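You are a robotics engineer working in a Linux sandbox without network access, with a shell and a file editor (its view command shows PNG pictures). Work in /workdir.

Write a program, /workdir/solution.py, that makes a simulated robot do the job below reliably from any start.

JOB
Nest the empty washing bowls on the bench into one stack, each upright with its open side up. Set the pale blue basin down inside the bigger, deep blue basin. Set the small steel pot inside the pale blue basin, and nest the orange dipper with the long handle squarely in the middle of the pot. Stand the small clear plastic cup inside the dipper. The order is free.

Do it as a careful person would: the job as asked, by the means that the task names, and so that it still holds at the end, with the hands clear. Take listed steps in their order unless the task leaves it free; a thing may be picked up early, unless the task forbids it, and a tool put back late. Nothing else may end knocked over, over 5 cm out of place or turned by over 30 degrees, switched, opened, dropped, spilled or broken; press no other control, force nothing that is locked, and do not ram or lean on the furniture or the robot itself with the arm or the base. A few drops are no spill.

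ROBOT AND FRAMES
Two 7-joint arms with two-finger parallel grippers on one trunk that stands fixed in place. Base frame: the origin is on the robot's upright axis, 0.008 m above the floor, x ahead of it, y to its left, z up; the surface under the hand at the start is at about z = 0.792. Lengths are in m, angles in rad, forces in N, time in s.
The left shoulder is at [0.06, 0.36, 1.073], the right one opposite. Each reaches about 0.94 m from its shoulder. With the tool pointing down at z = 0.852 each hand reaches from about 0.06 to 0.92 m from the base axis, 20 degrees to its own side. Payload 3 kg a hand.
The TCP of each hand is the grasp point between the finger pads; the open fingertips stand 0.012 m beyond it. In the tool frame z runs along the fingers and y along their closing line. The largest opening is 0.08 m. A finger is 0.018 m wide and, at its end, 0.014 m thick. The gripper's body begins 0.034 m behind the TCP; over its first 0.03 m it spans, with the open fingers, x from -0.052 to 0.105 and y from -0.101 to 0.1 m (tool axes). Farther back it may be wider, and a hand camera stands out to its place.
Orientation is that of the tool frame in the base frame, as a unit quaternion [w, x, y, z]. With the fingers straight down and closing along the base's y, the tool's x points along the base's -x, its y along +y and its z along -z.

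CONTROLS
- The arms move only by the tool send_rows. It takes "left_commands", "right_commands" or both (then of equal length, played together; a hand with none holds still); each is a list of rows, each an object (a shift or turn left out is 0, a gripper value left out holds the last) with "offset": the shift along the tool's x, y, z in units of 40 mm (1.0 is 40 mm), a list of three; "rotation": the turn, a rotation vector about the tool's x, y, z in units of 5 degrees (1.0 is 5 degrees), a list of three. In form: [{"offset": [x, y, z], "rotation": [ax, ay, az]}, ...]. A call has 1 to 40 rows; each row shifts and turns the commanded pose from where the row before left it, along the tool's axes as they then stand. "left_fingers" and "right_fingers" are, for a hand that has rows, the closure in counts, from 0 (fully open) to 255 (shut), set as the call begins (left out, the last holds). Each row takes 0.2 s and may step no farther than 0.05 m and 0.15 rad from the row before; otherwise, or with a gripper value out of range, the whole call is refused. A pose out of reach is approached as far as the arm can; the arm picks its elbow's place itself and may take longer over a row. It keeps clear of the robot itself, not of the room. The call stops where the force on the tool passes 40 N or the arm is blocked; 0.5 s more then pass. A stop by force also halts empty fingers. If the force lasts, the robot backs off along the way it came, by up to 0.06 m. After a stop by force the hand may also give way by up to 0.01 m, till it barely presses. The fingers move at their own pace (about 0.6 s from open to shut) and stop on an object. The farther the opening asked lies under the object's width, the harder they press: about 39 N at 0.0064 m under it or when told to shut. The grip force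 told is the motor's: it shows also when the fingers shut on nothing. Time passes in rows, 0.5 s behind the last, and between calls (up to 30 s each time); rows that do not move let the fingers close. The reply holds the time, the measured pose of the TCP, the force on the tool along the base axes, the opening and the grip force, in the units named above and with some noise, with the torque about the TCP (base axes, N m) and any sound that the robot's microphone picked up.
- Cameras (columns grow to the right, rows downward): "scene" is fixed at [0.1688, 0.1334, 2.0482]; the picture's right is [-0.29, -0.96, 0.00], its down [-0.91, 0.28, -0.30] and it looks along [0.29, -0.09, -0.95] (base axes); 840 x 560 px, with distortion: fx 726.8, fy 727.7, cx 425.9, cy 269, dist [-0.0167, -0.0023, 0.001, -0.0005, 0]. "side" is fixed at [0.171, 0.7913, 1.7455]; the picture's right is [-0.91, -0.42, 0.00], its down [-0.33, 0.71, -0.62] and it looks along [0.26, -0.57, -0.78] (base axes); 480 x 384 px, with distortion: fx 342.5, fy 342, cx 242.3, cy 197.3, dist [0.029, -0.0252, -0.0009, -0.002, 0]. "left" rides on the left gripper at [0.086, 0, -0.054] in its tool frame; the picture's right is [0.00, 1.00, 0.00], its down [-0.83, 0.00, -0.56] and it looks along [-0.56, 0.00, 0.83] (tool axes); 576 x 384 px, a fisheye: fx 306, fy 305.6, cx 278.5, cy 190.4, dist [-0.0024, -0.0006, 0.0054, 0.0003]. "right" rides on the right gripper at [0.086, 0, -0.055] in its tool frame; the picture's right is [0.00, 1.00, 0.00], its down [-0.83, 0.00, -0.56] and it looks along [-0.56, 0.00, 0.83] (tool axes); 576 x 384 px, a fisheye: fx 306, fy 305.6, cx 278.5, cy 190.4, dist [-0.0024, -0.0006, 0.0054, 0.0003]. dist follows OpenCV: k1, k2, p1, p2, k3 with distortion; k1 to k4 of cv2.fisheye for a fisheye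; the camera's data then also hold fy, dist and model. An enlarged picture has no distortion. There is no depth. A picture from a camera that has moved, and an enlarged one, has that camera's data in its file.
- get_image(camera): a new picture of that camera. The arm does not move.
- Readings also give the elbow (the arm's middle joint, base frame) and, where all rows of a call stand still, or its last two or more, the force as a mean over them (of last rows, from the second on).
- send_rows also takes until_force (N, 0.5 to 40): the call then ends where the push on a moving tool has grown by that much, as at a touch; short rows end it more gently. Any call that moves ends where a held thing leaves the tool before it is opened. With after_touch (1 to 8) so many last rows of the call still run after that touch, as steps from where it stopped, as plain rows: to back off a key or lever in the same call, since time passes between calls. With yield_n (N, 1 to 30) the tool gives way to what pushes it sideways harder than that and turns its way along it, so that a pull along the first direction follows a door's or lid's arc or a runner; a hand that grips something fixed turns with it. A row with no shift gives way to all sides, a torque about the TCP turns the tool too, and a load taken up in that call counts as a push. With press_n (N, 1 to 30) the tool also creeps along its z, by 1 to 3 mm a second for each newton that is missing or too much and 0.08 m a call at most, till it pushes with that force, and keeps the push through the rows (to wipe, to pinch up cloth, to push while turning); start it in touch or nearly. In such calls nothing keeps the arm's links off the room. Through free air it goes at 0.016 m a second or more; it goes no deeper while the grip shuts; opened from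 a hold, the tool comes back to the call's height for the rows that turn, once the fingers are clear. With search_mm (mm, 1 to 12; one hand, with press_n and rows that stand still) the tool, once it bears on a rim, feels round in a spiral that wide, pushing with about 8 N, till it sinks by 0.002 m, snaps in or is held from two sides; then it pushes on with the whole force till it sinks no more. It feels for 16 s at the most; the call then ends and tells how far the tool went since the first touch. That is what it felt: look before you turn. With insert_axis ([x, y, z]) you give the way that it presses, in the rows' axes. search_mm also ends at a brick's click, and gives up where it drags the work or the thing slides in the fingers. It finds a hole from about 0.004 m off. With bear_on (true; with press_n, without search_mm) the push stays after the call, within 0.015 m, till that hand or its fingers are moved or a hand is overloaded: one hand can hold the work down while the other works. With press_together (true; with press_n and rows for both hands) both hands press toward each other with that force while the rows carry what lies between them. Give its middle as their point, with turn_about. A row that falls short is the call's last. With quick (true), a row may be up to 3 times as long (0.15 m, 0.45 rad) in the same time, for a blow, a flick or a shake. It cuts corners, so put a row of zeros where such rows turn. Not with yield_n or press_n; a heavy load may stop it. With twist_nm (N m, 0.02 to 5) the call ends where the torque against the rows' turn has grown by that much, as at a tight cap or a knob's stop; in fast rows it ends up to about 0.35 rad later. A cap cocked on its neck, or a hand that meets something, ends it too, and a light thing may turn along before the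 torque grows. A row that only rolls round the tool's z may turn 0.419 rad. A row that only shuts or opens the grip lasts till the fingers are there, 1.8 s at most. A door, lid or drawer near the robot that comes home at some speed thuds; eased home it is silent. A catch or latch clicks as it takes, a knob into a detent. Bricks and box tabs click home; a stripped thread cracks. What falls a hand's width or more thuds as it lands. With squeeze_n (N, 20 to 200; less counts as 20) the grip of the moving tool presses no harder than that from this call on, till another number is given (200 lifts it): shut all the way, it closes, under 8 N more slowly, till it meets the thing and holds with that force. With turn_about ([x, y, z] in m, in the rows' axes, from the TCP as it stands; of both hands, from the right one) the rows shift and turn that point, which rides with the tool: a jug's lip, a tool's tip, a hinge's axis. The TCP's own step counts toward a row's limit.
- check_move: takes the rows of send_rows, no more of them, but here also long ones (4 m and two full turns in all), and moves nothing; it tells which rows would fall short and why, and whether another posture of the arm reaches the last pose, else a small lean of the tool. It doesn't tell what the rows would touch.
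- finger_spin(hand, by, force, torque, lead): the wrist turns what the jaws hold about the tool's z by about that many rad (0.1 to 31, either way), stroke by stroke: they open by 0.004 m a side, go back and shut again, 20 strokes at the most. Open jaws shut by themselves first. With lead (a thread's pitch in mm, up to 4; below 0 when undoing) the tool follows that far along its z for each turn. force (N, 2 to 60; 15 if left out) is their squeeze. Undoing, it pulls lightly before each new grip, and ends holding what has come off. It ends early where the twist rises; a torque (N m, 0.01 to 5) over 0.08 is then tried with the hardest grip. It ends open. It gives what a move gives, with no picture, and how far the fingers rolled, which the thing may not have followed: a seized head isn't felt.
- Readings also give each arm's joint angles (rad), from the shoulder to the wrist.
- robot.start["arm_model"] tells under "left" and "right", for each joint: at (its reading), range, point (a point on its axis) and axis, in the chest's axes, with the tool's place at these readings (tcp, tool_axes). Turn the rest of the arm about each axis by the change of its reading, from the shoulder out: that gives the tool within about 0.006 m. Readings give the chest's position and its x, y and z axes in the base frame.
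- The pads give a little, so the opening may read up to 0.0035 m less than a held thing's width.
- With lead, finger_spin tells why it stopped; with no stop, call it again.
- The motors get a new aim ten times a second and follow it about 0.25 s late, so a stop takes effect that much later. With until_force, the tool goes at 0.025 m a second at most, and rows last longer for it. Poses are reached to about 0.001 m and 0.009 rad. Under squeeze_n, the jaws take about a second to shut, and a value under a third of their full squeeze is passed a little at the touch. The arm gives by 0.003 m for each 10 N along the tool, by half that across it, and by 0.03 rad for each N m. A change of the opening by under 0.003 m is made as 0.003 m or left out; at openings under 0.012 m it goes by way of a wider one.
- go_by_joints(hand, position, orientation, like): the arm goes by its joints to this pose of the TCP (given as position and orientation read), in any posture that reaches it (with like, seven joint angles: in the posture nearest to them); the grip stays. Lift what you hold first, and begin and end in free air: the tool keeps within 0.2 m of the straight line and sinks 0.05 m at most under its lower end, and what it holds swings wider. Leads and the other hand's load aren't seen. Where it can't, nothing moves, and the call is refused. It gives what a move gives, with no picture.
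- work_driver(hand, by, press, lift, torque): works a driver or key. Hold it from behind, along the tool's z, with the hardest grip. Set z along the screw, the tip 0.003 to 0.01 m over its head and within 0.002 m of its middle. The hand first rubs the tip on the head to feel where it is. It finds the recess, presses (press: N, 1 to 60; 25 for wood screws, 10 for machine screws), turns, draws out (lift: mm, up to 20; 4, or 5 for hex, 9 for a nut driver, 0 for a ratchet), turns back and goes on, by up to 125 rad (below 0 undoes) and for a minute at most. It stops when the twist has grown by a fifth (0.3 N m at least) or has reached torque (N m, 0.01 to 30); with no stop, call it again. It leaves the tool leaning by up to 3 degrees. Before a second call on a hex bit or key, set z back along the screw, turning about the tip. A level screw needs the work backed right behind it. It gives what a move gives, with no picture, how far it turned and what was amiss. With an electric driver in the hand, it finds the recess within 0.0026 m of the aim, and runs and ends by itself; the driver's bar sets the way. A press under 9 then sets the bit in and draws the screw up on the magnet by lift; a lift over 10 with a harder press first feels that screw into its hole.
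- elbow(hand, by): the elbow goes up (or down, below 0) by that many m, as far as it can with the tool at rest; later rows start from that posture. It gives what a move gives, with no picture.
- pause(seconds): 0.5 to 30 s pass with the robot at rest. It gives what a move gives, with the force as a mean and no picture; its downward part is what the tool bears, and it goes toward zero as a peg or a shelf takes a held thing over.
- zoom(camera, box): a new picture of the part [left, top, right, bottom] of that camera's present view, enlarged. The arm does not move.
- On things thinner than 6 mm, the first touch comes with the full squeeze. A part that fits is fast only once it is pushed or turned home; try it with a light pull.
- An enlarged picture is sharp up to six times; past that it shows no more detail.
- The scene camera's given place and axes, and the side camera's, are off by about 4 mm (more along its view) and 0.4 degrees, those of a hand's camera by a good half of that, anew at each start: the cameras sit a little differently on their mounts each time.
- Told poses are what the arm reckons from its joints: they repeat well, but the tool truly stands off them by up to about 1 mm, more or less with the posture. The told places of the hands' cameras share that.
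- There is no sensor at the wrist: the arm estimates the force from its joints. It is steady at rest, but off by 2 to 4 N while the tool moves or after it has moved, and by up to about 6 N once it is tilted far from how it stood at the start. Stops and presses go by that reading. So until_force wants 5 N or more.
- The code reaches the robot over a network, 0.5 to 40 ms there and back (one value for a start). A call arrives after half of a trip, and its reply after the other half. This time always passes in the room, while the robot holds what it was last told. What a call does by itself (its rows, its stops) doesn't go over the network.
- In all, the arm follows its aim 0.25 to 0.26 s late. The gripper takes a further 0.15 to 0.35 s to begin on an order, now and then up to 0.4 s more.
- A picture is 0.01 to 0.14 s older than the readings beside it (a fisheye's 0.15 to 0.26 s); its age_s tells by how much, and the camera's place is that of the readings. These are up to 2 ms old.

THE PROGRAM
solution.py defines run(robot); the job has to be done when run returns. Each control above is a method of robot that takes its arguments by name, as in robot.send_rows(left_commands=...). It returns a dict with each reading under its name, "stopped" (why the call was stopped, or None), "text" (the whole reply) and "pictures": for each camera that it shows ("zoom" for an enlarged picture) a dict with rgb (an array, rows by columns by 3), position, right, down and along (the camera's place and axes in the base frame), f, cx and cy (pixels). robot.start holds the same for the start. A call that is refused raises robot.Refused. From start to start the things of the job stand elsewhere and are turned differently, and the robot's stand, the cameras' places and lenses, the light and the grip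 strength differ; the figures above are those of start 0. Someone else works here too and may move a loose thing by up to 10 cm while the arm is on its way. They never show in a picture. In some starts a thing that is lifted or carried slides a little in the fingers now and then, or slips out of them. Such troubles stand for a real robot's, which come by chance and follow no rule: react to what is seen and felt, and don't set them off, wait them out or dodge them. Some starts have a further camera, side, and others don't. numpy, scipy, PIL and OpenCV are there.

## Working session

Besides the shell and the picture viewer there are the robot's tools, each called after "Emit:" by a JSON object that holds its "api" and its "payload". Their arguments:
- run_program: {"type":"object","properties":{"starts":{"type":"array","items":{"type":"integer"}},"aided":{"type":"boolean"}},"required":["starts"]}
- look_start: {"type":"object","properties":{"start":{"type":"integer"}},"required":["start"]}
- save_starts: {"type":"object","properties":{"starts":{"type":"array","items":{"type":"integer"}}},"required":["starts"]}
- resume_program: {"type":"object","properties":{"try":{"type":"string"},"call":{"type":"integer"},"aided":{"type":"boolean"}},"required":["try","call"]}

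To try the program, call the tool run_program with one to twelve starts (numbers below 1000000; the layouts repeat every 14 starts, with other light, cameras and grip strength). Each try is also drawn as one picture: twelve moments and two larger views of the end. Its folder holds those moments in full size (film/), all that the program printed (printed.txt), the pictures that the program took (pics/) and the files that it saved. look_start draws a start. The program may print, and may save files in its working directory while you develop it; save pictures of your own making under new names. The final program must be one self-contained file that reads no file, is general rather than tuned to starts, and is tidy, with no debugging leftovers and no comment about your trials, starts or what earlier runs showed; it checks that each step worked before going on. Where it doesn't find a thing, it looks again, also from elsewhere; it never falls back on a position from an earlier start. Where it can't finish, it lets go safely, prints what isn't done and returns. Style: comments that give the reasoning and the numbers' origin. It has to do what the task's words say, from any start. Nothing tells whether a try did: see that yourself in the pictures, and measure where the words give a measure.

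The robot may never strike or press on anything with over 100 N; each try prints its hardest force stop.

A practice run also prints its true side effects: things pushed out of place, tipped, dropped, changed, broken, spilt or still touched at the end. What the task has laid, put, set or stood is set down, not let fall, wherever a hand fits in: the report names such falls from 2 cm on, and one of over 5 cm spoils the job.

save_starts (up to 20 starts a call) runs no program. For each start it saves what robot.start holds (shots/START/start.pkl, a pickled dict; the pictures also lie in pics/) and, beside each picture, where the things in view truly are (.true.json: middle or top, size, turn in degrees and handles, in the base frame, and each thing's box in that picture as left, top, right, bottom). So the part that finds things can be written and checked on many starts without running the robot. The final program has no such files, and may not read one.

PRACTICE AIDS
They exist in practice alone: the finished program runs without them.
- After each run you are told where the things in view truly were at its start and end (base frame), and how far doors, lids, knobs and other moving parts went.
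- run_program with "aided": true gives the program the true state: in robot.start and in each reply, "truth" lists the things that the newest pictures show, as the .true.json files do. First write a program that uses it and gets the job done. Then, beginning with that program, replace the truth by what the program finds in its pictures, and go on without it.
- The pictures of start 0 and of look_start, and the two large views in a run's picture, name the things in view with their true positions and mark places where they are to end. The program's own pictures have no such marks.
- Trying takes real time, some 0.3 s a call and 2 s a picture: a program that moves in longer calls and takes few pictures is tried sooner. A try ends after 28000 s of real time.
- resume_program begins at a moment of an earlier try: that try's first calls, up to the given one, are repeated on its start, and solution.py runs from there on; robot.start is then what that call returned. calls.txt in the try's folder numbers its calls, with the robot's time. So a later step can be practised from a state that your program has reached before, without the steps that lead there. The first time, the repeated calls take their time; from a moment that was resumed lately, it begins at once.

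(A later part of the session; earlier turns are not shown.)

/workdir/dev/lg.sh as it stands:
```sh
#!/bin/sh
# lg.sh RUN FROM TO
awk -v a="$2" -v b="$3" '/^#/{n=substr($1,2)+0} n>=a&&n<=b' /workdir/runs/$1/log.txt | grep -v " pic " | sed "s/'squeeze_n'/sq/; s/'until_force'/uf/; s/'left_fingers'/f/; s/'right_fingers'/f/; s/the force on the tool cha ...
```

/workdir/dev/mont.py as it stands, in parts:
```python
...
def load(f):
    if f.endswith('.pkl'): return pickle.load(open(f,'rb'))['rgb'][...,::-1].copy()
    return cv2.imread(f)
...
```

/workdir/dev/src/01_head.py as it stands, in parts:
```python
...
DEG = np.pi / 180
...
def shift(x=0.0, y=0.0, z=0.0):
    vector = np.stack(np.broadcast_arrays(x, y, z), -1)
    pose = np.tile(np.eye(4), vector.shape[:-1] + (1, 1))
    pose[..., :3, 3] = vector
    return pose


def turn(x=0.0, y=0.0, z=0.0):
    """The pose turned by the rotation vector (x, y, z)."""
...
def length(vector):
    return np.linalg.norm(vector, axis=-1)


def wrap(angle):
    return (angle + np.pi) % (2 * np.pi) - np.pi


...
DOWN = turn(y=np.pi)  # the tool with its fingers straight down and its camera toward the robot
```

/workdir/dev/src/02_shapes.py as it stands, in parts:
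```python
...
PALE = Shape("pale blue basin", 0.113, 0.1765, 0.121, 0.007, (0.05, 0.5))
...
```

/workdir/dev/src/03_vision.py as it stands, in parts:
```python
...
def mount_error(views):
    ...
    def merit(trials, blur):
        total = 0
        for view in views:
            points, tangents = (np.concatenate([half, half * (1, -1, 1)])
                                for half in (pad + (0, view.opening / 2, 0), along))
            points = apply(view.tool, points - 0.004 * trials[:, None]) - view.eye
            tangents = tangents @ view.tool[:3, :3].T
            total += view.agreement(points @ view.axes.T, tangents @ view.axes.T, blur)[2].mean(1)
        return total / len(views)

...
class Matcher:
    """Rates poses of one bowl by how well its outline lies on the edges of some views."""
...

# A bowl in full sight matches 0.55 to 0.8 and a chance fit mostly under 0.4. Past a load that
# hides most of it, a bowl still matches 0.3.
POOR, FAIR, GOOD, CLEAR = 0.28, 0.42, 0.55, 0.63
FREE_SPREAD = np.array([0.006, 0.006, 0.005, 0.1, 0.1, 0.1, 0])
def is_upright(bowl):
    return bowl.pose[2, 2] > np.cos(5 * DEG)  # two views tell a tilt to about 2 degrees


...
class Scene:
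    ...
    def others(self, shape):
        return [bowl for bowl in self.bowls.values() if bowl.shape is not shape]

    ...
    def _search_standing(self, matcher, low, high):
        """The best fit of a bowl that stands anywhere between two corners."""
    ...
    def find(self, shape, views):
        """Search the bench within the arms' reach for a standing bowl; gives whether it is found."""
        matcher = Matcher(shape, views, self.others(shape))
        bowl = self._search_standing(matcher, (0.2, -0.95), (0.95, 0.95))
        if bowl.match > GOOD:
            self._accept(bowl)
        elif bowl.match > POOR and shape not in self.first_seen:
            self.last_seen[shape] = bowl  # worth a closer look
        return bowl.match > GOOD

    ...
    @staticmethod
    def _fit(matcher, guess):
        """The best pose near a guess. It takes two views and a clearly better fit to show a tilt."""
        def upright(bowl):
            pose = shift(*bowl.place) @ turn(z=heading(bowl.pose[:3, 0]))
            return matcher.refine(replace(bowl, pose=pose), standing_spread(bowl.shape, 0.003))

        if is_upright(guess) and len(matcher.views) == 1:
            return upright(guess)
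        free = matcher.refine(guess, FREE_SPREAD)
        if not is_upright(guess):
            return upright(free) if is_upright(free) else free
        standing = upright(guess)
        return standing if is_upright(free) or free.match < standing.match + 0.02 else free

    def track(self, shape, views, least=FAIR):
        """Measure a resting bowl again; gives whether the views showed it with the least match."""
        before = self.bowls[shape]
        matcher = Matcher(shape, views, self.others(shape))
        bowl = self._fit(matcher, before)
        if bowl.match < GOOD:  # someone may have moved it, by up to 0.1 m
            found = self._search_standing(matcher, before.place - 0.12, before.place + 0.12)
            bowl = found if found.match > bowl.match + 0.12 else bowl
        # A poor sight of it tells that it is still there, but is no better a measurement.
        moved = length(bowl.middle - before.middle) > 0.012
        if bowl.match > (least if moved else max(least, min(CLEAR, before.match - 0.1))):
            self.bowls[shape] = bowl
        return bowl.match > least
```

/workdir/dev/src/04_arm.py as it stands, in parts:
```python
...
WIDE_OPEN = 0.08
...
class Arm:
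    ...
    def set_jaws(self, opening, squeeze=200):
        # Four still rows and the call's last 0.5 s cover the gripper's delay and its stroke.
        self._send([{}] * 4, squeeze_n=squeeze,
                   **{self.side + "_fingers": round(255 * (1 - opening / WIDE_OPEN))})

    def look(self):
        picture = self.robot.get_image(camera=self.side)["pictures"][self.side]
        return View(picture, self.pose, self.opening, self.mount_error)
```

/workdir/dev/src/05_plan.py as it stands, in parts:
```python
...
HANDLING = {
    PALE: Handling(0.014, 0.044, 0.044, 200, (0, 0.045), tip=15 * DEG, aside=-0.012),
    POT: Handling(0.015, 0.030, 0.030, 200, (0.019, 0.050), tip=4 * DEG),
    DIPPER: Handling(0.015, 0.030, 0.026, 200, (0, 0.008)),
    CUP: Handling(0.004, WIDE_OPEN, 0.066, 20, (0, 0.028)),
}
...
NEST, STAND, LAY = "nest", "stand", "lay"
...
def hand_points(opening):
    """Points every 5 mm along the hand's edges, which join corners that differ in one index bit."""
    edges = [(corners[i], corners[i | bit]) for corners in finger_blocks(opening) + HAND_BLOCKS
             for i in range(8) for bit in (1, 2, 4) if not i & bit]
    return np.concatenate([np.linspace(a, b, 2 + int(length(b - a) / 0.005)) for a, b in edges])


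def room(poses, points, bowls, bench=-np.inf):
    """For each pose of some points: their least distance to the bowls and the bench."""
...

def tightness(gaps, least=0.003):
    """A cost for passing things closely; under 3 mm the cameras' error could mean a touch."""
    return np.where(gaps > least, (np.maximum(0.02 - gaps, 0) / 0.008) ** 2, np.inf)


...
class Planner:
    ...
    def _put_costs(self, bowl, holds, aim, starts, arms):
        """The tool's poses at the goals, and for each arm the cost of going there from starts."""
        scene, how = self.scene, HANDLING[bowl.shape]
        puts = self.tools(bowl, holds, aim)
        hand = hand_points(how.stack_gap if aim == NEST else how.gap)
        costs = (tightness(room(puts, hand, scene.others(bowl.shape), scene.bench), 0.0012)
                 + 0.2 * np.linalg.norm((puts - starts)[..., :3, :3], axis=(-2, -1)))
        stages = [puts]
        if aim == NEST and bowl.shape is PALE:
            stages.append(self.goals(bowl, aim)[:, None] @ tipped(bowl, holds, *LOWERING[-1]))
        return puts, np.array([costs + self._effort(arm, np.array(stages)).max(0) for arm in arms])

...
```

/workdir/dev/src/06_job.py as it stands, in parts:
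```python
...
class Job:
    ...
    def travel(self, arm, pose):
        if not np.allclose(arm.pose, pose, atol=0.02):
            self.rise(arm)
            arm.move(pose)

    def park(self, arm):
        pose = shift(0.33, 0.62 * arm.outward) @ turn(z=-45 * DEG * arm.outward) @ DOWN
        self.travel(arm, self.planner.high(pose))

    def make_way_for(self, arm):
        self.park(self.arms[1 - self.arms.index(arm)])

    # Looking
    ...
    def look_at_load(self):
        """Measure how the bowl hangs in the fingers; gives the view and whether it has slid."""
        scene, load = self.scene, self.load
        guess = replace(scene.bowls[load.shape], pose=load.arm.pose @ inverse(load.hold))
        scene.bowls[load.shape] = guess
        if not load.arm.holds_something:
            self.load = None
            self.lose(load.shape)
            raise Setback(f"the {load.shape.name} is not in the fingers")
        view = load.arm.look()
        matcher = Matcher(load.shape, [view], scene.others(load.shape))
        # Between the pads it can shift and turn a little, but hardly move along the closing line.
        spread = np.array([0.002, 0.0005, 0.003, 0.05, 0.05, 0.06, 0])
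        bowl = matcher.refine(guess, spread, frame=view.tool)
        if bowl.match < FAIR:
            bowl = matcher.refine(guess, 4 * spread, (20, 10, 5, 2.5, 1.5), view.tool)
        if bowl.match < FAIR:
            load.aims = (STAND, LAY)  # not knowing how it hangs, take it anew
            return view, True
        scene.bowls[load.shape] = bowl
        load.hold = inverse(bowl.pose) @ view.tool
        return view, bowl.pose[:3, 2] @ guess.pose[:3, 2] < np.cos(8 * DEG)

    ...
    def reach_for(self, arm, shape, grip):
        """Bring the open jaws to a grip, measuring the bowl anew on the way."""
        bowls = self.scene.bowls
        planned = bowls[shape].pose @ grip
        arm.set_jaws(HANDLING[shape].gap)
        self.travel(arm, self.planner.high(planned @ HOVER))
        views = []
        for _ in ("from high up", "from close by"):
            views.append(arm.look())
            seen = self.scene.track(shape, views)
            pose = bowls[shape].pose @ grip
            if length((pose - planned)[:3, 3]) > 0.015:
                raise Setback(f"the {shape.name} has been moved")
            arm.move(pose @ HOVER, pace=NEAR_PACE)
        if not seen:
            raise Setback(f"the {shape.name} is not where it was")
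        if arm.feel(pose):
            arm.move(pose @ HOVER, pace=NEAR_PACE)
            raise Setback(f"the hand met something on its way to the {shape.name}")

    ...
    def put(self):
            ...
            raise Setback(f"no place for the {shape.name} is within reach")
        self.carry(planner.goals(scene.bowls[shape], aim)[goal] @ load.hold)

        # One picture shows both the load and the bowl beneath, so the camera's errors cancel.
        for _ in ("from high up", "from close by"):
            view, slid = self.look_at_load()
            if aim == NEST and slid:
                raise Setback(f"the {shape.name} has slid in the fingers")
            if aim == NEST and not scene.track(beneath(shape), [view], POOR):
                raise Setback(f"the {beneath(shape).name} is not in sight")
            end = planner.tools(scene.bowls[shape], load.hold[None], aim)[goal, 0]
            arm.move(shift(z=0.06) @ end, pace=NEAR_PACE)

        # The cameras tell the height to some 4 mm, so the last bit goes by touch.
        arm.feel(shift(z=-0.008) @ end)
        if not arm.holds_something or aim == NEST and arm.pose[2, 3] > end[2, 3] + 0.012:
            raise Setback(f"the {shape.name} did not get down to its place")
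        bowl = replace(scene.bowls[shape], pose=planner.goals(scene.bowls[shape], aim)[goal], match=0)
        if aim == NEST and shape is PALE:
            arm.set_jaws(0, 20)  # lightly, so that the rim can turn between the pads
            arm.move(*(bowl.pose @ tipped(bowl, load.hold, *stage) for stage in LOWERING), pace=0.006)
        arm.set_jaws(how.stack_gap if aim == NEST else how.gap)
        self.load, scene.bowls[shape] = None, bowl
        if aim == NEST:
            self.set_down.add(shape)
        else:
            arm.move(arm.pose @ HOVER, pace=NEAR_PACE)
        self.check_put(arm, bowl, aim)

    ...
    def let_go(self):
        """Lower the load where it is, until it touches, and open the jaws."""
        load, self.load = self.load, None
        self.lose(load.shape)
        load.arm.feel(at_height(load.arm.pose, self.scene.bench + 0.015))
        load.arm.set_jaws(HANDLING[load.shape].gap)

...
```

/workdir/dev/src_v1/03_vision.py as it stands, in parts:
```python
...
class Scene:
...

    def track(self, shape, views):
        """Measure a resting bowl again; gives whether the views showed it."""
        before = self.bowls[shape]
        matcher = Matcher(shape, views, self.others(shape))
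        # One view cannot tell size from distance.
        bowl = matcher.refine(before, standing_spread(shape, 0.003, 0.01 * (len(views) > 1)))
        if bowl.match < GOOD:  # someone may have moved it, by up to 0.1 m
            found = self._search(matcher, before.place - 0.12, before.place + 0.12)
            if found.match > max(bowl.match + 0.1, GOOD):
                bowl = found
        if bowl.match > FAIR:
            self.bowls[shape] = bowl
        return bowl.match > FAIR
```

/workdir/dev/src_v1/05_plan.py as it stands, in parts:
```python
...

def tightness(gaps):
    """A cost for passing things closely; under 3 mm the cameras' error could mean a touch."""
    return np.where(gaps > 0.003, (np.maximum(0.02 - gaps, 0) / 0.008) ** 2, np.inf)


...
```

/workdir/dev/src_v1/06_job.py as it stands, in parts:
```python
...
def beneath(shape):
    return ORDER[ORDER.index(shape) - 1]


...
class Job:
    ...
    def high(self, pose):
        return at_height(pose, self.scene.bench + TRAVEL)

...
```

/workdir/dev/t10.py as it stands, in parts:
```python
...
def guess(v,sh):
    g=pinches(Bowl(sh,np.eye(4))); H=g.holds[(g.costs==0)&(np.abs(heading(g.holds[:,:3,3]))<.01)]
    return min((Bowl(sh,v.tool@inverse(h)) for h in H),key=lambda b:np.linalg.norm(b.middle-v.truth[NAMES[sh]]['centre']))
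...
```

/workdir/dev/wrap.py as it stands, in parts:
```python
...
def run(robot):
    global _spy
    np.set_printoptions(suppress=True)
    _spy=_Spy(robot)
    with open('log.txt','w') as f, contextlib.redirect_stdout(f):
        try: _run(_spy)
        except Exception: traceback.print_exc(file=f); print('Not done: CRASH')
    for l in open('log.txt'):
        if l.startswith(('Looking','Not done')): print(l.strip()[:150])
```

```bash
cd /workdir && for s in 20 21; do echo == $s; grep -E "track (steel|orange|clear)|load clear|find_fallen|TOUCH|until_force" runs/014_start$s/log.txt | tail -16 | sed 's/STOP.*/T/; s/  */ /g' | cut -c1-130; done
```

```text
== 20
#93 t188.4 l n13 {'until_force': 6} [ 0.415 -0.124 0.876] F [-0.7, -1.8, 0.6] op 0.03 0.0 
 track steel at [0.582 0.312 0.819] tilt 0.0 s 0.981 m 0.69 | err [-1.5 0.7 5. ] truetilt 0 (0.3s)
 track steel at [0.582 0.311 0.818] tilt 0.0 s 0.981 m 0.60 | err [-2.1 -0.3 3.8] truetilt 0 (0.1s)
#103 t205.0 l n18 {'until_force': 6} [0.536 0.275 0.888] F [-0.8, -0.5, 0.7] op 0.0039 34.1 T
 track orange at [0.581 0.31 0.822] tilt 0.0 s 0.989 m 0.78 | err [-1.1 -0.8 3.6] truetilt 0 (0.5s)
 track clear at [0.426 0.758 0.806] tilt 0.0 s 1.001 m 0.76 | err [-0.6 0.2 -0. ] truetilt 0 (0.1s)
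 track clear at [0.427 0.758 0.808] tilt 0.0 s 1.001 m 0.73 | err [-0.3 0.2 1.6] truetilt 0 (0.4s)
#117 t231.9 l n13 {'until_force': 6} [0.427 0.758 0.872] F [-0.8, -0.6, 1.5] op 0.0798 0.1 
 look_at_load clear at [0.426 0.758 0.836] tilt 0.6 s 1.001 m 0.60 | err [ 0.8 -0.5 0.2] truetilt 0 tcp r,z 0.0015 0.0662 (0.2s)
 look_at_load clear at [0.581 0.31 1.009] tilt 0.6 s 1.001 m 0.64 | err [-0.2 -0.6 -0.1] truetilt 1 tcp r,z 0.0014 0.0658 (0.1s)
 track orange at [0.58 0.312 0.823] tilt 0.0 s 0.989 m 0.72 | err [-2. 1.7 5.1] truetilt 0 (0.1s)
 look_at_load clear at [0.58 0.313 0.887] tilt 0.2 s 1.001 m 0.65 | err [ 0.1 -0.1 0.5] truetilt 1 tcp r,z 0.0012 0.0653 (0.2s)
 track orange at [0.581 0.311 0.822] tilt 0.0 s 0.989 m 0.62 | err [-1. 1. 3.6] truetilt 0 (0.1s)
#127 t249.4 l n18 {'until_force': 6} [0.58 0.312 0.888] F [-1.6, -0.2, 0.5] op 0.0597 18.3 T
 track orange at [0.59 0.309 0.821] tilt 6.4 s 0.989 m 0.67 | err [ 3.2 -1.6 0.8] truetilt 0 (0.5s)
 track clear at [0.579 0.311 0.824] tilt 0.0 s 1.001 m 0.74 | err [-1.9 -1.3 2.3] truetilt 0 (0.4s)
== 21
#91 t193.3 r n13 {'until_force': 6} [ 0.456 -0.456 0.873] F [-1.6, 0.1, -0.3] op 0.0296 0.0 
 track steel at [0.605 0.173 0.812] tilt 0.0 s 0.983 m 0.72 | err [ 0. -0.3 1.7] truetilt 0 (0.1s)
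 track steel at [0.605 0.173 0.812] tilt 0.0 s 0.983 m 0.72 | err [ 0. -0.3 1.7] truetilt 0 (0.2s)
#101 t210.5 r n17 {'until_force': 6} [0.576 0.12 0.885] F [-0.1, -1.4, -0.5] op 0.004 38.7 T
 track orange at [0.605 0.172 0.815] tilt 0.0 s 0.994 m 0.77 | err [ 0.8 -0.1 1.3] truetilt 0 (0.5s)
 track clear at [0.532 0.496 0.799] tilt 0.0 s 1.011 m 0.80 | err [ 0.4 -1.6 -3.4] truetilt 0 (0.1s)
 track clear at [0.532 0.496 0.801] tilt 0.0 s 1.011 m 0.75 | err [ 0.5 -1.6 -0.7] truetilt 0 (0.4s)
#116 t241.8 l n13 {'until_force': 6} [0.532 0.497 0.868] F [0.4, 1.1, -1.1] op 0.0798 0.0 
 look_at_load clear at [0.533 0.496 0.832] tilt 0.3 s 1.011 m 0.63 | err [ 0.8 -2.1 -0.9] truetilt 0 tcp r,z 0.0012 0.0661 (0.2s)
 look_at_load clear at [0.604 0.171 1.001] tilt 0.3 s 1.011 m 0.65 | err [ 0.7 -1.9 -1.9] truetilt 0 tcp r,z 0.0013 0.0668 (0.1s)
 track orange at [0.604 0.174 0.817] tilt 0.0 s 0.994 m 0.71 | err [0.1 1.5 3. ] truetilt 0 (0.1s)
 look_at_load clear at [0.604 0.175 0.88 ] tilt 0.1 s 1.011 m 0.63 | err [-0.1 -1.8 -1.2] truetilt 0 tcp r,z 0.0011 0.0663 (0.2s)
 track orange at [0.604 0.174 0.817] tilt 0.0 s 0.994 m 0.71 | err [0.1 1.5 3. ] truetilt 0 (0.1s)
#126 t258.3 l n18 {'until_force': 6} [0.604 0.176 0.883] F [-0.1, -0.2, 1.1] op 0.0597 17.4 T
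 track orange at [0.612 0.172 0.818] tilt 5.1 s 0.994 m 0.64 | err [ 4.7 -0.1 1.3] truetilt 0 (0.5s)
 track clear at [0.603 0.176 0.818] tilt 0.0 s 1.011 m 0.74 | err [-0.6 0.3 0.4] truetilt 0 (0.4s)
```

```bash
cd /workdir/dev/src && python - <<'EOF'
p='03_vision.py'; s=open(p).read()
s=s.replace('''    def _fit(matcher, guess):
        """The best pose near a guess. It takes two views and a clearly better fit to show a tilt."""''','''    def _fit(matcher, guess):
        """The best pose near a guess. To count as tilted, a bowl must fit clearly better so."""''')
s=s.replace('''        if is_upright(guess) and len(matcher.views) == 1:
            return upright(guess)
''','''        if is_upright(guess) and guess.match:  # it has been seen standing
            return upright(guess)
''')
open(p,'w').write(s)
p='05_plan.py'; s=open(p).read()
s=s.replace("def tightness(gaps, least=0.003):","def tightness(gaps):").replace("gaps > least,","gaps > 0.003,")
s=s.replace('''        hand = hand_points(how.stack_gap if aim == NEST else how.gap)
        costs = (tightness(room(puts, hand, scene.others(bowl.shape), scene.bench), 0.0012)''','''        # In the stack the fingers need no margin for the last 5 mm of their opening stroke.
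        hand = hand_points(how.stack_gap - 0.01 if aim == NEST else how.gap)
        costs = (tightness(room(puts, hand, scene.others(bowl.shape), scene.bench))''')
open(p,'w').write(s)
p='04_arm.py'; s=open(p).read()
s=s.replace('''    def look(self):''','''    def release(self, opening):
        """Open to the given width, but by 3 mm a side at least."""
        self.set_jaws(min(max(opening, self.opening + 0.006), WIDE_OPEN))

    def look(self):''')
open(p,'w').write(s)
p='06_job.py'; s=open(p).read()
s=s.replace("arm.set_jaws(how.stack_gap if aim == NEST else how.gap)","arm.release(how.stack_gap if aim == NEST else how.gap)")
s=s.replace("load.arm.set_jaws(HANDLING[load.shape].gap)","load.arm.release(HANDLING[load.shape].gap)")
open(p,'w').write(s)
p='../wrap.py'; s=open(p).read()
a=s.index("    for l in open('log.txt')")
s=s[:a]+'''    L=[l.strip().replace('Looking again: the ','').replace('Looking ','').replace('hand did not arrive: stopped in row','')[:100].split('; the commanded')[0] for l in open('log.txt') if l.startswith(('Looking','Not done'))]
    print(' | '.join(L if len(L)<16 else L[:12]+['...']+L[-3:]))
'''
open(p,'w').write(s)
EOF
cd /workdir && dev/build.sh wrap drop
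```

```text
(no output)
```

Emit:
{"api": "run_program", "payload": {"starts": [23,24,25,26,27,28], "aided": true}}

```text
start 23: the program ran to its end; ended at 281 s after 134 calls; force stops 0; side effects: dose cup tipped; dose cup was dropped, not set down; picture: runs/015_start23/film.png
truly, at the start (base frame, m): pale blue basin middle [0.609, -0.208, 0.865], turned -91.0 degrees; big blue basin middle [0.587, 0.262, 0.888], turned -91.0 degrees; steel pot middle [0.333, -0.068, 0.825], turned -1.0 degrees; orange water dipper middle [0.387, -0.338, 0.845], turned -91.0 degrees; clear dosing cup middle [0.426, 0.679, 0.834], turned -127.0 degrees; green spout cap middle [0.829, -0.342, 1.03], turned -101.0 degrees; washing-up liquid middle [0.829, -0.342, 0.911], turned -101.0 degrees; spray bottle trigger middle [0.94, -0.159, 1.024], turned to -0.0 degrees (shut 0.0, open 20.0)
truly, at the end (base frame, m): pale blue basin middle [0.604, 0.259, 0.869], turned -33.0 degrees; big blue basin middle [0.59, 0.264, 0.888], turned -91.0 degrees; steel pot middle [0.624, 0.277, 0.833], turned 14.0 degrees; orange water dipper middle [0.595, 0.231, 0.857], turned -120.0 degrees; clear dosing cup middle [0.522, 0.62, 0.826], turned -83.0 degrees; sponge middle [0.571, -0.658, 0.815]; crumpled tissue middle [0.597, 0.684, 0.805], its own corners [[0.604, 0.631, 0.823], [0.586, 0.609, 0.799], [0.603, 0.758, 0.799], [0.61, 0.755, 0.825]], 29% lying open; yellow bench drawer middle [0.478, -0.615, 0.668], slid to 0.0 (shut 0.0, open 0.33)
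truly, parts that move: spray bottle trigger turns from 0 (shut) to 20 (open) degrees: -0 at the start, -0 to -0 on the way, -0 at the end; yellow bench drawer slides from 0 (shut) to 330 (open) mm: 0 at the start, 0 to 0 on the way, 0 at the end; green bench drawer slides from 0 (shut) to 330 (open) mm: 0 at the start, 0 to 0 on the way, 0 at the end
FORCED DROP clear cup 0.41 | left hand did not arrive: forced: the held thing left the tool | clear cup is not in the fingers | LANDED [0.522, 0.62, 0.826] tilt 84 from big 0.362 up 0.027 | clear cup has been moved | Not done: the clear cup is not nested in the orange dipper.

start 24: the program ran to its end; ended at 304 s after 163 calls; force stops 0; side effects: dipper was dropped, not set down; picture: runs/015_start24/film.png
truly, at the start (base frame, m): pale blue basin middle [0.603, -0.115, 0.864], turned -86.0 degrees; big blue basin middle [0.542, 0.352, 0.887], turned -86.0 degrees; steel pot middle [0.374, 0.02, 0.824], turned -86.0 degrees; orange water dipper middle [0.393, -0.263, 0.844], turned -86.0 degrees; clear dosing cup middle [0.324, 0.711, 0.833], turned 15.0 degrees; green spout cap middle [0.834, -0.23, 1.029], turned -96.0 degrees; spray bottle trigger middle [0.929, -0.038, 1.023], turned to -0.0 degrees (shut 0.0, open 20.0); body wash bottle middle [0.885, -0.214, 1.546], turned -86.0 degrees; body wash bottle middle [0.878, -0.127, 1.546], turned -85.0 degrees; washing-up liquid middle [0.834, -0.23, 0.91], turned -96.0 degrees; toilet roll middle [0.904, 0.012, 1.506], turned -87.0 degrees; cream cleaner middle [0.893, -0.334, 1.567], turned -87.0 degrees
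truly, at the end (base frame, m): pale blue basin middle [0.556, 0.346, 0.868], turned -16.0 degrees; big blue basin middle [0.542, 0.352, 0.887], turned -86.0 degrees; steel pot middle [0.573, 0.368, 0.832], turned -82.0 degrees; orange water dipper middle [0.534, 0.33, 0.856], turned -136.0 degrees; clear dosing cup middle [0.573, 0.367, 0.849], turned 13.0 degrees; crumpled tissue middle [0.518, 0.749, 0.804], its own corners [[0.529, 0.697, 0.822], [0.513, 0.674, 0.798], [0.518, 0.823, 0.798], [0.525, 0.821, 0.824]], 29% lying open; sponge middle [0.604, -0.566, 0.814]; crumpled tissue middle [0.611, 0.807, 0.834], its own corners [[0.626, 0.792, 0.798], [0.604, 0.745, 0.798], [0.559, 0.827, 0.881], [0.634, 0.883, 0.802]], 71% lying open; blue bench drawer middle [0.435, 0.536, 0.667], slid to 0.0 (shut 0.0, open 0.33)
truly, parts that move: spray bottle trigger turns from 0 (shut) to 20 (open) degrees: -0 at the start, -0 to -0 on the way, -0 at the end; blue bench drawer slides from 0 (shut) to 330 (open) mm: 0 at the start, 0 to 0 on the way, 0 at the end; green bench drawer slides from 0 (shut) to 330 (open) mm: 0 at the start, 0 to 0 on the way, 0 at the end; yellow bench drawer slides from 0 (shut) to 330 (open) mm: 0 at the start, 0 to 0 on the way, 0 at the end
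FORCED DROP orange dipper 1.17 | left hand did not arrive: forced: the held thing left the tool | orange dipper is not in the fingers | LANDED [0.536, 0.329, 0.856] tilt 0 from big 0.024 up 0.058 | PUT orange dipper stand

start 25: the program ran to its end; ended at 267 s after 136 calls; force stops 0; side effects: none; picture: runs/015_start25/film.png
truly, at the start (base frame, m): pale blue basin middle [0.656, -0.189, 0.864], turned -92.0 degrees; big blue basin middle [0.643, 0.282, 0.887], turned -92.0 degrees; steel pot middle [0.441, -0.031, 0.825], turned -92.0 degrees; orange water dipper middle [0.431, -0.314, 0.845], turned -92.0 degrees; clear dosing cup middle [0.576, 0.646, 0.834], turned -46.0 degrees; green spout cap middle [0.873, -0.327, 1.03], turned -102.0 degrees
truly, at the end (base frame, m): pale blue basin middle [0.649, 0.28, 0.868], turned -47.0 degrees; big blue basin middle [0.643, 0.282, 0.887], turned -92.0 degrees; steel pot middle [0.666, 0.3, 0.833], turned -86.0 degrees; orange water dipper middle [0.644, 0.251, 0.857], turned -110.0 degrees; clear dosing cup middle [0.661, 0.305, 0.85], turned -46.0 degrees; sponge middle [0.609, -0.638, 0.815]; crumpled tissue middle [0.66, 0.663, 0.805], its own corners [[0.666, 0.609, 0.823], [0.648, 0.588, 0.799], [0.668, 0.736, 0.799], [0.674, 0.733, 0.825]], 29% lying open
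truly, parts that move: green bench drawer slides from 0 (shut) to 330 (open) mm: 0 at the start, 0 to 0 on the way, 0 at the end; yellow bench drawer slides from 0 (shut) to 330 (open) mm: 0 at the start, 0 to 0 on the way, 0 at the end
FORCED DROP clear cup 0.45 | left hand did not arrive: forced: the held thing left the tool | clear cup is not in the fingers | LANDED [0.591, 0.583, 0.834] tilt 0 from big 0.305 up 0.036

start 26: the program ran to its end; ended at 284 s after 145 calls; force stops 0; side effects: none; picture: runs/015_start26/film.png
truly, at the start (base frame, m): pale blue basin middle [0.613, -0.168, 0.872], turned -89.0 degrees; big blue basin middle [0.578, 0.301, 0.895], turned -89.0 degrees; steel pot middle [0.391, -0.021, 0.832], turned -89.0 degrees; orange water dipper middle [0.394, -0.304, 0.852], turned -89.0 degrees; clear dosing cup middle [0.473, 0.616, 0.841], turned 61.0 degrees; green spout cap middle [0.836, -0.296, 1.037], turned -99.0 degrees; conditioner bottle middle [0.884, 0.231, 1.558], turned -91.0 degrees
truly, at the end (base frame, m): pale blue basin middle [0.581, 0.307, 0.876], turned -10.0 degrees; big blue basin middle [0.578, 0.302, 0.895], turned -89.0 degrees; steel pot middle [0.598, 0.327, 0.84], turned -87.0 degrees; orange water dipper middle [0.574, 0.28, 0.864], turned -116.0 degrees; clear dosing cup middle [0.594, 0.333, 0.857], turned 62.0 degrees; sponge middle [0.588, -0.618, 0.822]; crumpled tissue middle [0.576, 0.718, 0.812], its own corners [[0.584, 0.665, 0.83], [0.567, 0.643, 0.806], [0.58, 0.791, 0.806], [0.587, 0.788, 0.832]], 29% lying open; yellow bench drawer middle [0.493, -0.584, 0.675], slid to 0.0 (shut 0.0, open 0.33); crumpled tissue middle [0.673, 0.77, 0.842], its own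 corners [[0.686, 0.754, 0.806], [0.662, 0.709, 0.806], [0.621, 0.793, 0.889], [0.699, 0.845, 0.81]], 71% lying open
truly, parts that move: yellow bench drawer slides from 0 (shut) to 330 (open) mm: 0 at the start, 0 to 0 on the way, 0 at the end; blue bench drawer slides from 0 (shut) to 330 (open) mm: 0 at the start, 0 to 0 on the way, 0 at the end; green bench drawer slides from 0 (shut) to 330 (open) mm: 0 at the start, 0 to 0 on the way, 0 at the end
FORCED DROP pale blue basin 0.71 | left hand did not arrive: forced: the held thing left the tool | LANDED [0.581, 0.309, 0.876] tilt 0 from big 0.008 up 0.07 | steel pot is not where it was

start 27: the program ran to its end; ended at 396 s after 219 calls; force stops 0; side effects: steel pot was dropped, not set down; steel pot was let fall 17 cm into its place; picture: runs/015_start27/film.png
truly, at the start (base frame, m): pale blue basin middle [0.593, -0.216, 0.865], turned -94.0 degrees; big blue basin middle [0.598, 0.255, 0.888], turned -94.0 degrees; steel pot middle [0.385, -0.05, 0.825], turned -94.0 degrees; orange water dipper middle [0.472, -0.502, 0.845], turned -21.0 degrees; clear dosing cup middle [0.429, 0.694, 0.834], turned -141.0 degrees; green spout cap middle [0.804, -0.362, 1.03], turned -104.0 degrees; conditioner bottle middle [0.898, 0.172, 1.56], turned -96.0 degrees
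truly, at the end (base frame, m): pale blue basin middle [0.598, 0.257, 0.869], turned -54.0 degrees; big blue basin middle [0.598, 0.255, 0.888], turned -94.0 degrees; steel pot middle [0.615, 0.277, 0.833], turned -75.0 degrees; orange water dipper middle [0.574, 0.242, 0.857], turned -139.0 degrees; clear dosing cup middle [0.614, 0.277, 0.85], turned -131.0 degrees; sponge middle [0.529, -0.662, 0.815]; crumpled tissue middle [0.633, 0.683, 0.805], its own corners [[0.637, 0.629, 0.823], [0.618, 0.609, 0.799], [0.644, 0.756, 0.799], [0.65, 0.753, 0.825]], 29% lying open
truly, parts that move: green bench drawer slides from 0 (shut) to 330 (open) mm: 0 at the start, 0 to 0 on the way, 0 at the end; spray bottle trigger turns from 0 (shut) to 20 (open) degrees: -0 at the start, -0 to -0 on the way, -0 at the end
PUT pale blue basin stand | PUT pale blue basin stand | PUT pale blue basin stand | FORCED DROP steel pot 1.04 | left hand did not arrive: forced: the held thing left the tool | steel pot is not in the fingers | LANDED [0.612, 0.275, 0.833] tilt 0 from big 0.024 up 0.034

start 28: the program ran to its end; ended at 169 s after 81 calls; force stops 0; side effects: big basin was pushed out of place; steel pot was dropped, not set down; steel pot was let fall 10 cm into its place; picture: runs/015_start28/film.png
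truly, at the start (base frame, m): pale blue basin middle [0.619, -0.2, 0.857], turned -88.0 degrees; big blue basin middle [0.57, 0.268, 0.881], turned -88.0 degrees; steel pot middle [0.393, -0.059, 0.818], turned -88.0 degrees; orange water dipper middle [0.404, -0.342, 0.838], turned -88.0 degrees; clear dosing cup middle [0.375, 0.569, 0.827], turned 25.0 degrees; green spout cap middle [0.846, -0.321, 1.023], turned -98.0 degrees; toilet roll middle [0.916, 0.107, 1.5], turned -99.0 degrees; conditioner bottle middle [0.876, 0.246, 1.556], turned -89.0 degrees; cream cleaner middle [0.871, 0.373, 1.547], turned -85.0 degrees
truly, at the end (base frame, m): pale blue basin middle [0.643, 0.224, 0.861], turned -31.0 degrees; big blue basin middle [0.634, 0.233, 0.881], turned -87.0 degrees; steel pot middle [0.46, 0.045, 0.818], turned -44.0 degrees; orange water dipper middle [0.404, -0.342, 0.838], turned -88.0 degrees; clear dosing cup middle [0.375, 0.569, 0.827], turned 25.0 degrees; crumpled tissue middle [0.554, 0.723, 0.798], its own corners [[0.564, 0.67, 0.816], [0.548, 0.648, 0.792], [0.556, 0.797, 0.792], [0.563, 0.794, 0.818]], 29% lying open; sponge middle [0.607, -0.651, 0.808]; crumpled tissue middle [0.649, 0.779, 0.828], its own corners [[0.663, 0.763, 0.792], [0.641, 0.717, 0.792], [0.597, 0.8, 0.874], [0.674, 0.854, 0.796]], 71% lying open; blue bench drawer middle [0.466, 0.512, 0.66], slid to 0.0 (shut 0.0, open 0.33)
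truly, parts that move: spray bottle trigger turns from 0 (shut) to 20 (open) degrees: -0 at the start, -0 to -0 on the way, -0 at the end; blue bench drawer slides from 0 (shut) to 330 (open) mm: 0 at the start, 0 to 0 on the way, 0 at the end
pale blue basin did not get down to its place | FORCED DROP steel pot 0.59 | left hand did not arrive: forced: the held thing left the tool | steel pot is not in the fingers | LANDED [0.46, 0.045, 0.818] tilt 0 from big 0.256 up 0.026 | Not done: the steel pot is not nested in the pale blue basin. | Not done: the orange dipper is not nested in the steel pot. | Not done: the clear cup is not nested in the orange dipper.
```

```bash
cd /workdir && dev/lg.sh 015_start28 20 48 | cut -c1-150; echo; dev/lg.sh 015_start27 11 200 | grep -E "PICK|PUT|load pale|check|FORCED" | cut -c1-150 | head -40
```

```text
#20 t49.3 l n4 {sq: 200, f: 255} [ 0.456 -0.199 0.902] F [0.9, 0.4, 0.8] op 0.003 44.5 
#21 t50.8 l n5 [ 0.455 -0.199 0.931] F [-1.2, 0.5, -1.6] op 0.003 44.4 
 look_at_load pale b at [ 0.618 -0.18 0.825] tilt 0.9 s 0.994 m 0.63 | err [ 3.1 -3.8 3.6] truetilt 0 tcp r,z 0.1637 0.1063 (0.2s)
#23 check every row is in reach
#24 t55.0 l n17 [0.491 0.125 1.099] F [0.3, 2.7, -3.2] op 0.0031 44.6 
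 look_at_load pale b at [0.57 0.268 0.992] tilt 0.7 s 0.994 m 0.69 | err [3.4 0.2 3.4] truetilt 1 tcp r,z 0.1633 0.1061 (0.2s)
 search big bl at [0.568 0.272 0.793] tilt 0.0 s 1.003 m 0.40 | err [-2.4 4.3 1.5] truetilt 0 (0.2s)
 track big bl at [0.571 0.267 0.793] tilt 0.0 s 1.003 m 0.74 | err [ 1.1 -0.6 1. ] truetilt 0 (0.3s)
#26 t57.7 l n8 [0.505 0.145 1.031] F [1.3, 1.9, -3.0] op 0.0031 43.7 
 look_at_load pale b at [0.561 0.267 0.882] tilt 14.1 s 0.994 m 0.56 | err [-4.9 7.4 -2.7] truetilt 15 tcp r,z 0.1666 0.1124 (0.2s)
 search big bl at [0.652 0.17 0.791] tilt 0.0 s 1.003 m 0.38 | err [ 81.8 -97.6 -0.7] truetilt 0 (0.2s)
 track big bl at [0.652 0.17 0.791] tilt 0.0 s 1.003 m 0.38 | err [ 81.8 -97.6 -0.7] truetilt 0 (0.3s)
#28 t61.0 l n11 [0.582 0.049 1.038] F [-1.4, 0.4, 0.5] op 0.003 43.7 
#29 t63.8 l n17 {uf: 6} [0.582 0.047 1.002] F [-1.7, 0.6, -0.8] op 0.003 43.5 STOP stopped in row 12 (left hand): TOUCH
Looking again: the pale blue basin did not get down to its place
 look_at_load pale b at [0.662 0.161 0.855] tilt 13.5 s 0.994 m 0.56 | err [-1.8 8.9 -3.5] truetilt 14 tcp r,z 0.1677 0.1131 (0.2s)
#31 check every row is in reach
#32 t66.5 l n10 [0.569 0.025 1.105] F [0.7, 1.8, -2.4] op 0.003 44.1 
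 look_at_load pale b at [0.654 0.163 0.987] tilt 2.6 s 0.994 m 0.54 | err [-0.3 5. -4.6] truetilt 2 tcp r,z 0.1665 0.1119 (0.2s)
 search big bl at [0.627 0.23 0.797] tilt 0.0 s 1.003 m 0.45 | err [-2. 3.5 4.8] truetilt 0 (0.2s)
 track big bl at [0.681 0.197 0.792] tilt 0.0 s 1.003 m 0.33 | err [ 52.2 -28.5 0.5] truetilt 0 (0.3s)
#34 t69.3 l n9 [0.612 0.077 1.037] F [0.7, 1.0, -1.2] op 0.003 44.0 
 look_at_load pale b at [0.674 0.193 0.896] tilt 14.3 s 0.994 m 0.59 | err [-2.9 3.5 3.1] truetilt 14 tcp r,z 0.1624 0.1050 (0.2s)
 search big bl at [0.634 0.223 0.79 ] tilt 0.0 s 1.003 m 0.47 | err [ 5. -2.6 -1.5] truetilt 0 (0.2s)
 track big bl at [0.634 0.223 0.79 ] tilt 0.0 s 1.003 m 0.47 | err [ 5. -2.6 -1.5] truetilt 0 (0.3s)
#36 t71.8 l n7 [0.563 0.105 1.03 ] F [0.3, 0.8, -0.2] op 0.003 43.3 
#37 t75.9 l n18 {uf: 6} [0.562 0.105 0.963] F [0.3, 2.2, 1.8] op 0.003 44.1 
#38 t77.2 l n4 {sq: 20, f: 255} [0.562 0.106 0.963] F [0.4, 2.2, 1.2] op 0.003 22.2 
#39 t80.9 l n16 [0.556 0.092 0.912] F [-0.8, 0.7, 10.4] op 0.0349 23.0 
#40 t82.3 l n4 {sq: 200, f: 115} [0.555 0.092 0.906] F [0.7, -0.1, -0.8] op 0.044 0.3 
 PUT pale blue basin nest
#41 t85.6 l n14 [0.556 0.093 1.073] F [-0.4, -0.5, -0.1] op 0.0439 0.1 
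#42 t88.1 l n10 [0.566 0.157 1.073] F [1.7, 0.2, 0.4] op 0.0439 0.0 
#44 t90.1 l n7 [0.604 0.313 1.073] F [1.5, 0.2, -0.1] op 0.0439 0.0 
 search big bl at [0.631 0.225 0.793] tilt 0.0 s 1.003 m 0.63 | err [ 1.8 -0.5 0.5] truetilt 0 (0.3s)
 track big bl at [0.645 0.222 0.79 ] tilt 0.0 s 1.003 m 0.51 | err [15.6 -4.3 -2.2] truetilt 0 (0.6s)
 track pale b at [0.642 0.221 0.799] tilt 0.0 s 0.994 m 0.75 | err [ 1.5 -0.4 3.6] truetilt 0 (0.4s)
#46 t93.9 l n11 [0.45 0.55 1.178] F [1.7, 0.0, 0.1] op 0.0439 0.0 
#48 t97.3 l n14 [0.451 0.149 1.179] F [3.1, 1.5, 1.9] op 0.0439 0.0 

#16 check every row is in reach
 PICK pale blue basin left az 180 z [ 0.43 -0. -0.9 ] x [ 0. 1. -0.] rel [ 0.43 -0. -0.9 ]
 look_at_load pale b at [ 0.585 -0.224 0.837] tilt 3.8 s 1.000 m 0.61 | err [-3. 3.7 8.8] truetilt 2 tcp r,z 0.1590 0.0969 (0.2s)
#27 check every row is in reach
 look_at_load pale b at [ 0.595 -0.219 0.927] tilt 0.2 s 1.000 m 0.59 | err [-4.1 0.8 7.9] truetilt 3 tcp r,z 0.1583 0.0973 (0.2s)
 look_at_load pale b at [ 0.595 -0.217 0.859] tilt 0.2 s 1.000 m 0.63 | err [-3.7 0.9 7.2] truetilt 2 tcp r,z 0.1585 0.0980 (0.2s)
Looking PUT pale blue basin stand
#41 check every row is in reach
 PICK pale blue basin left az 180 z [ 0.43 -0. -0.9 ] x [ 0. 1. -0.] rel [ 0.43 -0. -0.9 ]
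 look_at_load pale b at [ 0.592 -0.226 0.837] tilt 3.8 s 1.000 m 0.60 | err [-2.5 2.9 8.1] truetilt 2 tcp r,z 0.1588 0.0967 (0.2s)
#52 check every row is in reach
 look_at_load pale b at [ 0.594 -0.216 0.928] tilt 0.0 s 1.000 m 0.59 | err [-3.6 4.6 8.4] truetilt 2 tcp r,z 0.1581 0.0957 (0.2s)
 look_at_load pale b at [ 0.596 -0.218 0.859] tilt 0.1 s 1.000 m 0.63 | err [-3.9 2.5 7.7] truetilt 2 tcp r,z 0.1583 0.0967 (0.2s)
Looking PUT pale blue basin stand
#66 check every row is in reach
 PICK pale blue basin left az 180 z [ 0.43 -0. -0.9 ] x [ 0. 1. -0.] rel [ 0.43 -0. -0.9 ]
 look_at_load pale b at [ 0.594 -0.216 0.84 ] tilt 4.4 s 1.000 m 0.58 | err [-2.5 7.5 9.9] truetilt 2 tcp r,z 0.1584 0.0942 (0.2s)
#77 check every row is in reach
 look_at_load pale b at [ 0.595 -0.217 0.926] tilt 0.1 s 1.000 m 0.55 | err [-3.2 8.7 8.7] truetilt 3 tcp r,z 0.1581 0.0947 (0.2s)
 look_at_load pale b at [ 0.596 -0.217 0.86 ] tilt 0.3 s 1.000 m 0.58 | err [-3.1 9.2 9.4] truetilt 3 tcp r,z 0.1575 0.0946 (0.2s)
Looking PUT pale blue basin stand
#91 check every row is in reach
 PICK pale blue basin left az 180 z [ 0.43 -0. -0.9 ] x [ 0. 1. -0.] rel [ 0.43 -0. -0.9 ]
 look_at_load pale b at [ 0.6 -0.21 0.835] tilt 1.8 s 1.000 m 0.49 | err [ 2.4 17.1 5.8] truetilt 1 tcp r,z 0.1633 0.1029 (0.2s)
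#102 check every row is in reach
 look_at_load pale b at [0.611 0.235 0.998] tilt 1.7 s 1.000 m 0.60 | err [ 2.3 -2.9 5.5] truetilt 2 tcp r,z 0.1616 0.0996 (0.2s)
 look_at_load pale b at [0.59 0.252 0.899] tilt 15.2 s 1.000 m 0.52 | err [ 2. -0.2 9. ] truetilt 13 tcp r,z 0.1596 0.0947 (0.2s)
 PUT pale blue basin nest
#117 check every row is in reach
 PICK steel pot left az -150 z [ 0.04 0.02 -1. ] x [-0.5 0.87 -0. ] rel [ 0.04 0.02 -1. ]
#128 check every row is in reach
Looking FORCED DROP steel pot 1.04
#145 check every row is in reach
 PICK steel pot left az -135 z [-0.12 -0.12 -0.99] x [-0.71 0.71 -0. ] rel [-0.12 -0.12 -0.99]
#156 check every row is in reach
 PUT steel pot nest
#170 check every row is in reach
 PICK orange dipper right az 10 z [-0.16 -0.03 -0.99] x [ 0.17 -0.99 -0. ] rel [-0.14 -0.08 -0.99]
#181 check every row is in reach
 PUT orange dipper nest
```

```bash
cd /workdir/dev/src && python - <<'EOF'
p='03_vision.py'; s=open(p).read()
a=s.index("    def track(")
s=s[:a]+'''    def track(self, shape, views):
        """Measure a resting bowl again; gives whether the views showed it."""
        before = self.bowls[shape]
        matcher = Matcher(shape, views, self.others(shape))
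        bowl = self._fit(matcher, before)
        if bowl.match < CLEAR:  # someone may have moved it, by up to 0.1 m
            found = self._search_standing(matcher, before.place - 0.12, before.place + 0.12)
            bowl = found if found.match > max(bowl.match + 0.03, GOOD) else bowl
        moved = length(bowl.middle - before.middle) > 0.012
        if bowl.match < (GOOD if moved else FAIR):
            return False
        # A worse sight than the last tells that the bowl is still there, but no more than that.
        if moved or bowl.match > min(CLEAR, before.match - 0.1):
            self.bowls[shape] = bowl
        return True


'''
s=s.replace('''# A bowl in full sight matches 0.55 to 0.8 and a chance fit mostly under 0.4. Past a load that
# hides most of it, a bowl still matches 0.3.
POOR, FAIR, GOOD, CLEAR = 0.28, 0.42, 0.55, 0.63''','''# A bowl in full sight matches 0.55 to 0.8, and a chance fit mostly under 0.4.
FAIR, GOOD, CLEAR = 0.42, 0.55, 0.63''')
s=s.replace("elif bowl.match > POOR and shape not in self.first_seen:","elif bowl.match and shape not in self.first_seen:")
open(p,'w').write(s)
p='06_job.py'; s=open(p).read()
s=s.replace('''        pose = shift(0.33, 0.62 * arm.outward) @ turn(z=-45 * DEG * arm.outward) @ DOWN
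        self.travel(arm, self.planner.high(pose))

    def make_way_for(self, arm):
        self.park(self.arms[1 - self.arms.index(arm)])
''','''        """Wait at the side, with the camera looking across the bench."""
        self.travel(arm, shift(0.36, 0.58 * arm.outward, self.scene.bench + 0.35)
                    @ turn(z=-70 * DEG * arm.outward) @ DOWN @ turn(y=-25 * DEG))

    def other(self, arm):
        return self.arms[1 - self.arms.index(arm)]

    def make_way_for(self, arm):
        self.park(self.other(arm))
''')
s=s.replace('''        view = load.arm.look()
        matcher = Matcher(load.shape, [view], scene.others(load.shape))
''','''        tool, views = load.arm.pose, [load.arm.look()]
        if load.shape is PALE:  # it overfills its own hand's picture and hides the big basin
            views.append(self.other(load.arm).look())
        matcher = Matcher(load.shape, views, scene.others(load.shape))
''')
s=s.replace("frame=view.tool)","frame=tool)").replace("1.5), view.tool)","1.5), tool)").replace("return view, True","return views, True").replace("@ view.tool\n        return view, bowl","@ tool\n        return views, bowl").replace("gives the view and whether","gives the views and whether")
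s=s.replace('''        for _ in ("from high up", "from close by"):
            view, slid = self.look_at_load()''','''        for close_by in (False, True):
            views, slid = self.look_at_load()''')
s=s.replace("not scene.track(beneath(shape), [view], POOR):","not scene.track(beneath(shape), views) and not close_by:")
open(p,'w').write(s)
EOF
cd /workdir; dev/lg.sh 015_start23 106 140 | grep -v "^#[0-9]* t.* n[0-9]* \[" | grep -vE "big bl|pale b|orange" | cut -c1-150
```

```text
 search clear at [0.58 0.271 0.81 ] tilt 0.0 s 1.003 m 0.42 | err [ 57.9 -349.4 19.1] truetilt 84 (1.2s)
 find none bench 0.8009 (1.2s)
 search clear at [0.495 0.598 0.809] tilt 68.2 s 1.003 m 0.52 | err [ 0. -3.1 -3.9] truetilt 84 (2.0s)
 search clear at [0.546 0.512 0.975] tilt 119.9 s 1.003 m 0.48 | err [ 21.8 -77.9 131.3] truetilt 84 (0.6s)
 search clear at [0.608 0.295 0.791] tilt 2.5 s 1.003 m 0.57 | err [ 85. -324.7 -0.4] truetilt 84 (2.1s)
 search clear at [0.696 0.516 0.981] tilt 24.8 s 1.003 m 0.72 | err [ 188.5 -104.3 187.1] truetilt 84 (0.9s)
 find_fallen clear at [0.695 0.527 0.983] tilt 26.5 s 1.003 m 0.75 | err [188.1 -89.3 188.3] truetilt 84 (9.4s)
Looking LANDED [0.522, 0.62, 0.826] tilt 84 from big 0.362 up 0.027
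#116 check every row is in reach
 PICK clear cup left az 15 z [-0.27 -0.08 -0.96] x [-0.94 -0.21 0.28] rel [-0.09 -0.15 -0.98]
#117 t238.7 l n4 {sq: 200, f: 0} [0.39 0.632 1.08 ] F [-1.6, 1.2, -0.9] op 0.0799 0.0 
 search clear at [0.698 0.443 0.787] tilt 0.0 s 1.003 m 0.51 | err [ 175.7 -176.8 -3.6] truetilt 84 (0.1s)
 track clear at [0.698 0.443 0.787] tilt 0.0 s 1.003 m 0.51 | err [ 175.7 -176.8 -3.6] truetilt 84 (0.3s)
Looking again: the clear cup has been moved
 search clear at [0.658 0.47 0.798] tilt 0.0 s 1.003 m 0.35 | err [ 136.4 -150.2 6.7] truetilt 84 (0.5s)
 track clear at [0.698 0.443 0.787] tilt 0.0 s 1.003 m 0.51 | err [ 175.7 -176.8 -3.6] truetilt 84 UNSEEN (0.9s)
 search clear at [0.58 0.272 0.812] tilt 0.0 s 1.003 m 0.40 | err [ 58.2 -347.6 21.2] truetilt 84 (1.2s)
 find none bench 0.8009 (1.2s)
 search clear at [0.698 0.478 0.825] tilt 84.7 s 1.003 m 0.63 | err [ 160.6 -173.3 1.9] truetilt 84 (1.2s)
 search clear at [0.751 0.421 0.987] tilt 44.9 s 1.003 m 0.60 | err [ 247. -181.8 186. ] truetilt 84 (1.9s)
 find_fallen clear at [0.705 0.475 0.82 ] tilt 82.8 s 1.003 m 0.59 | err [ 167.3 -175.9 -1.6] truetilt 84 (5.0s)
```

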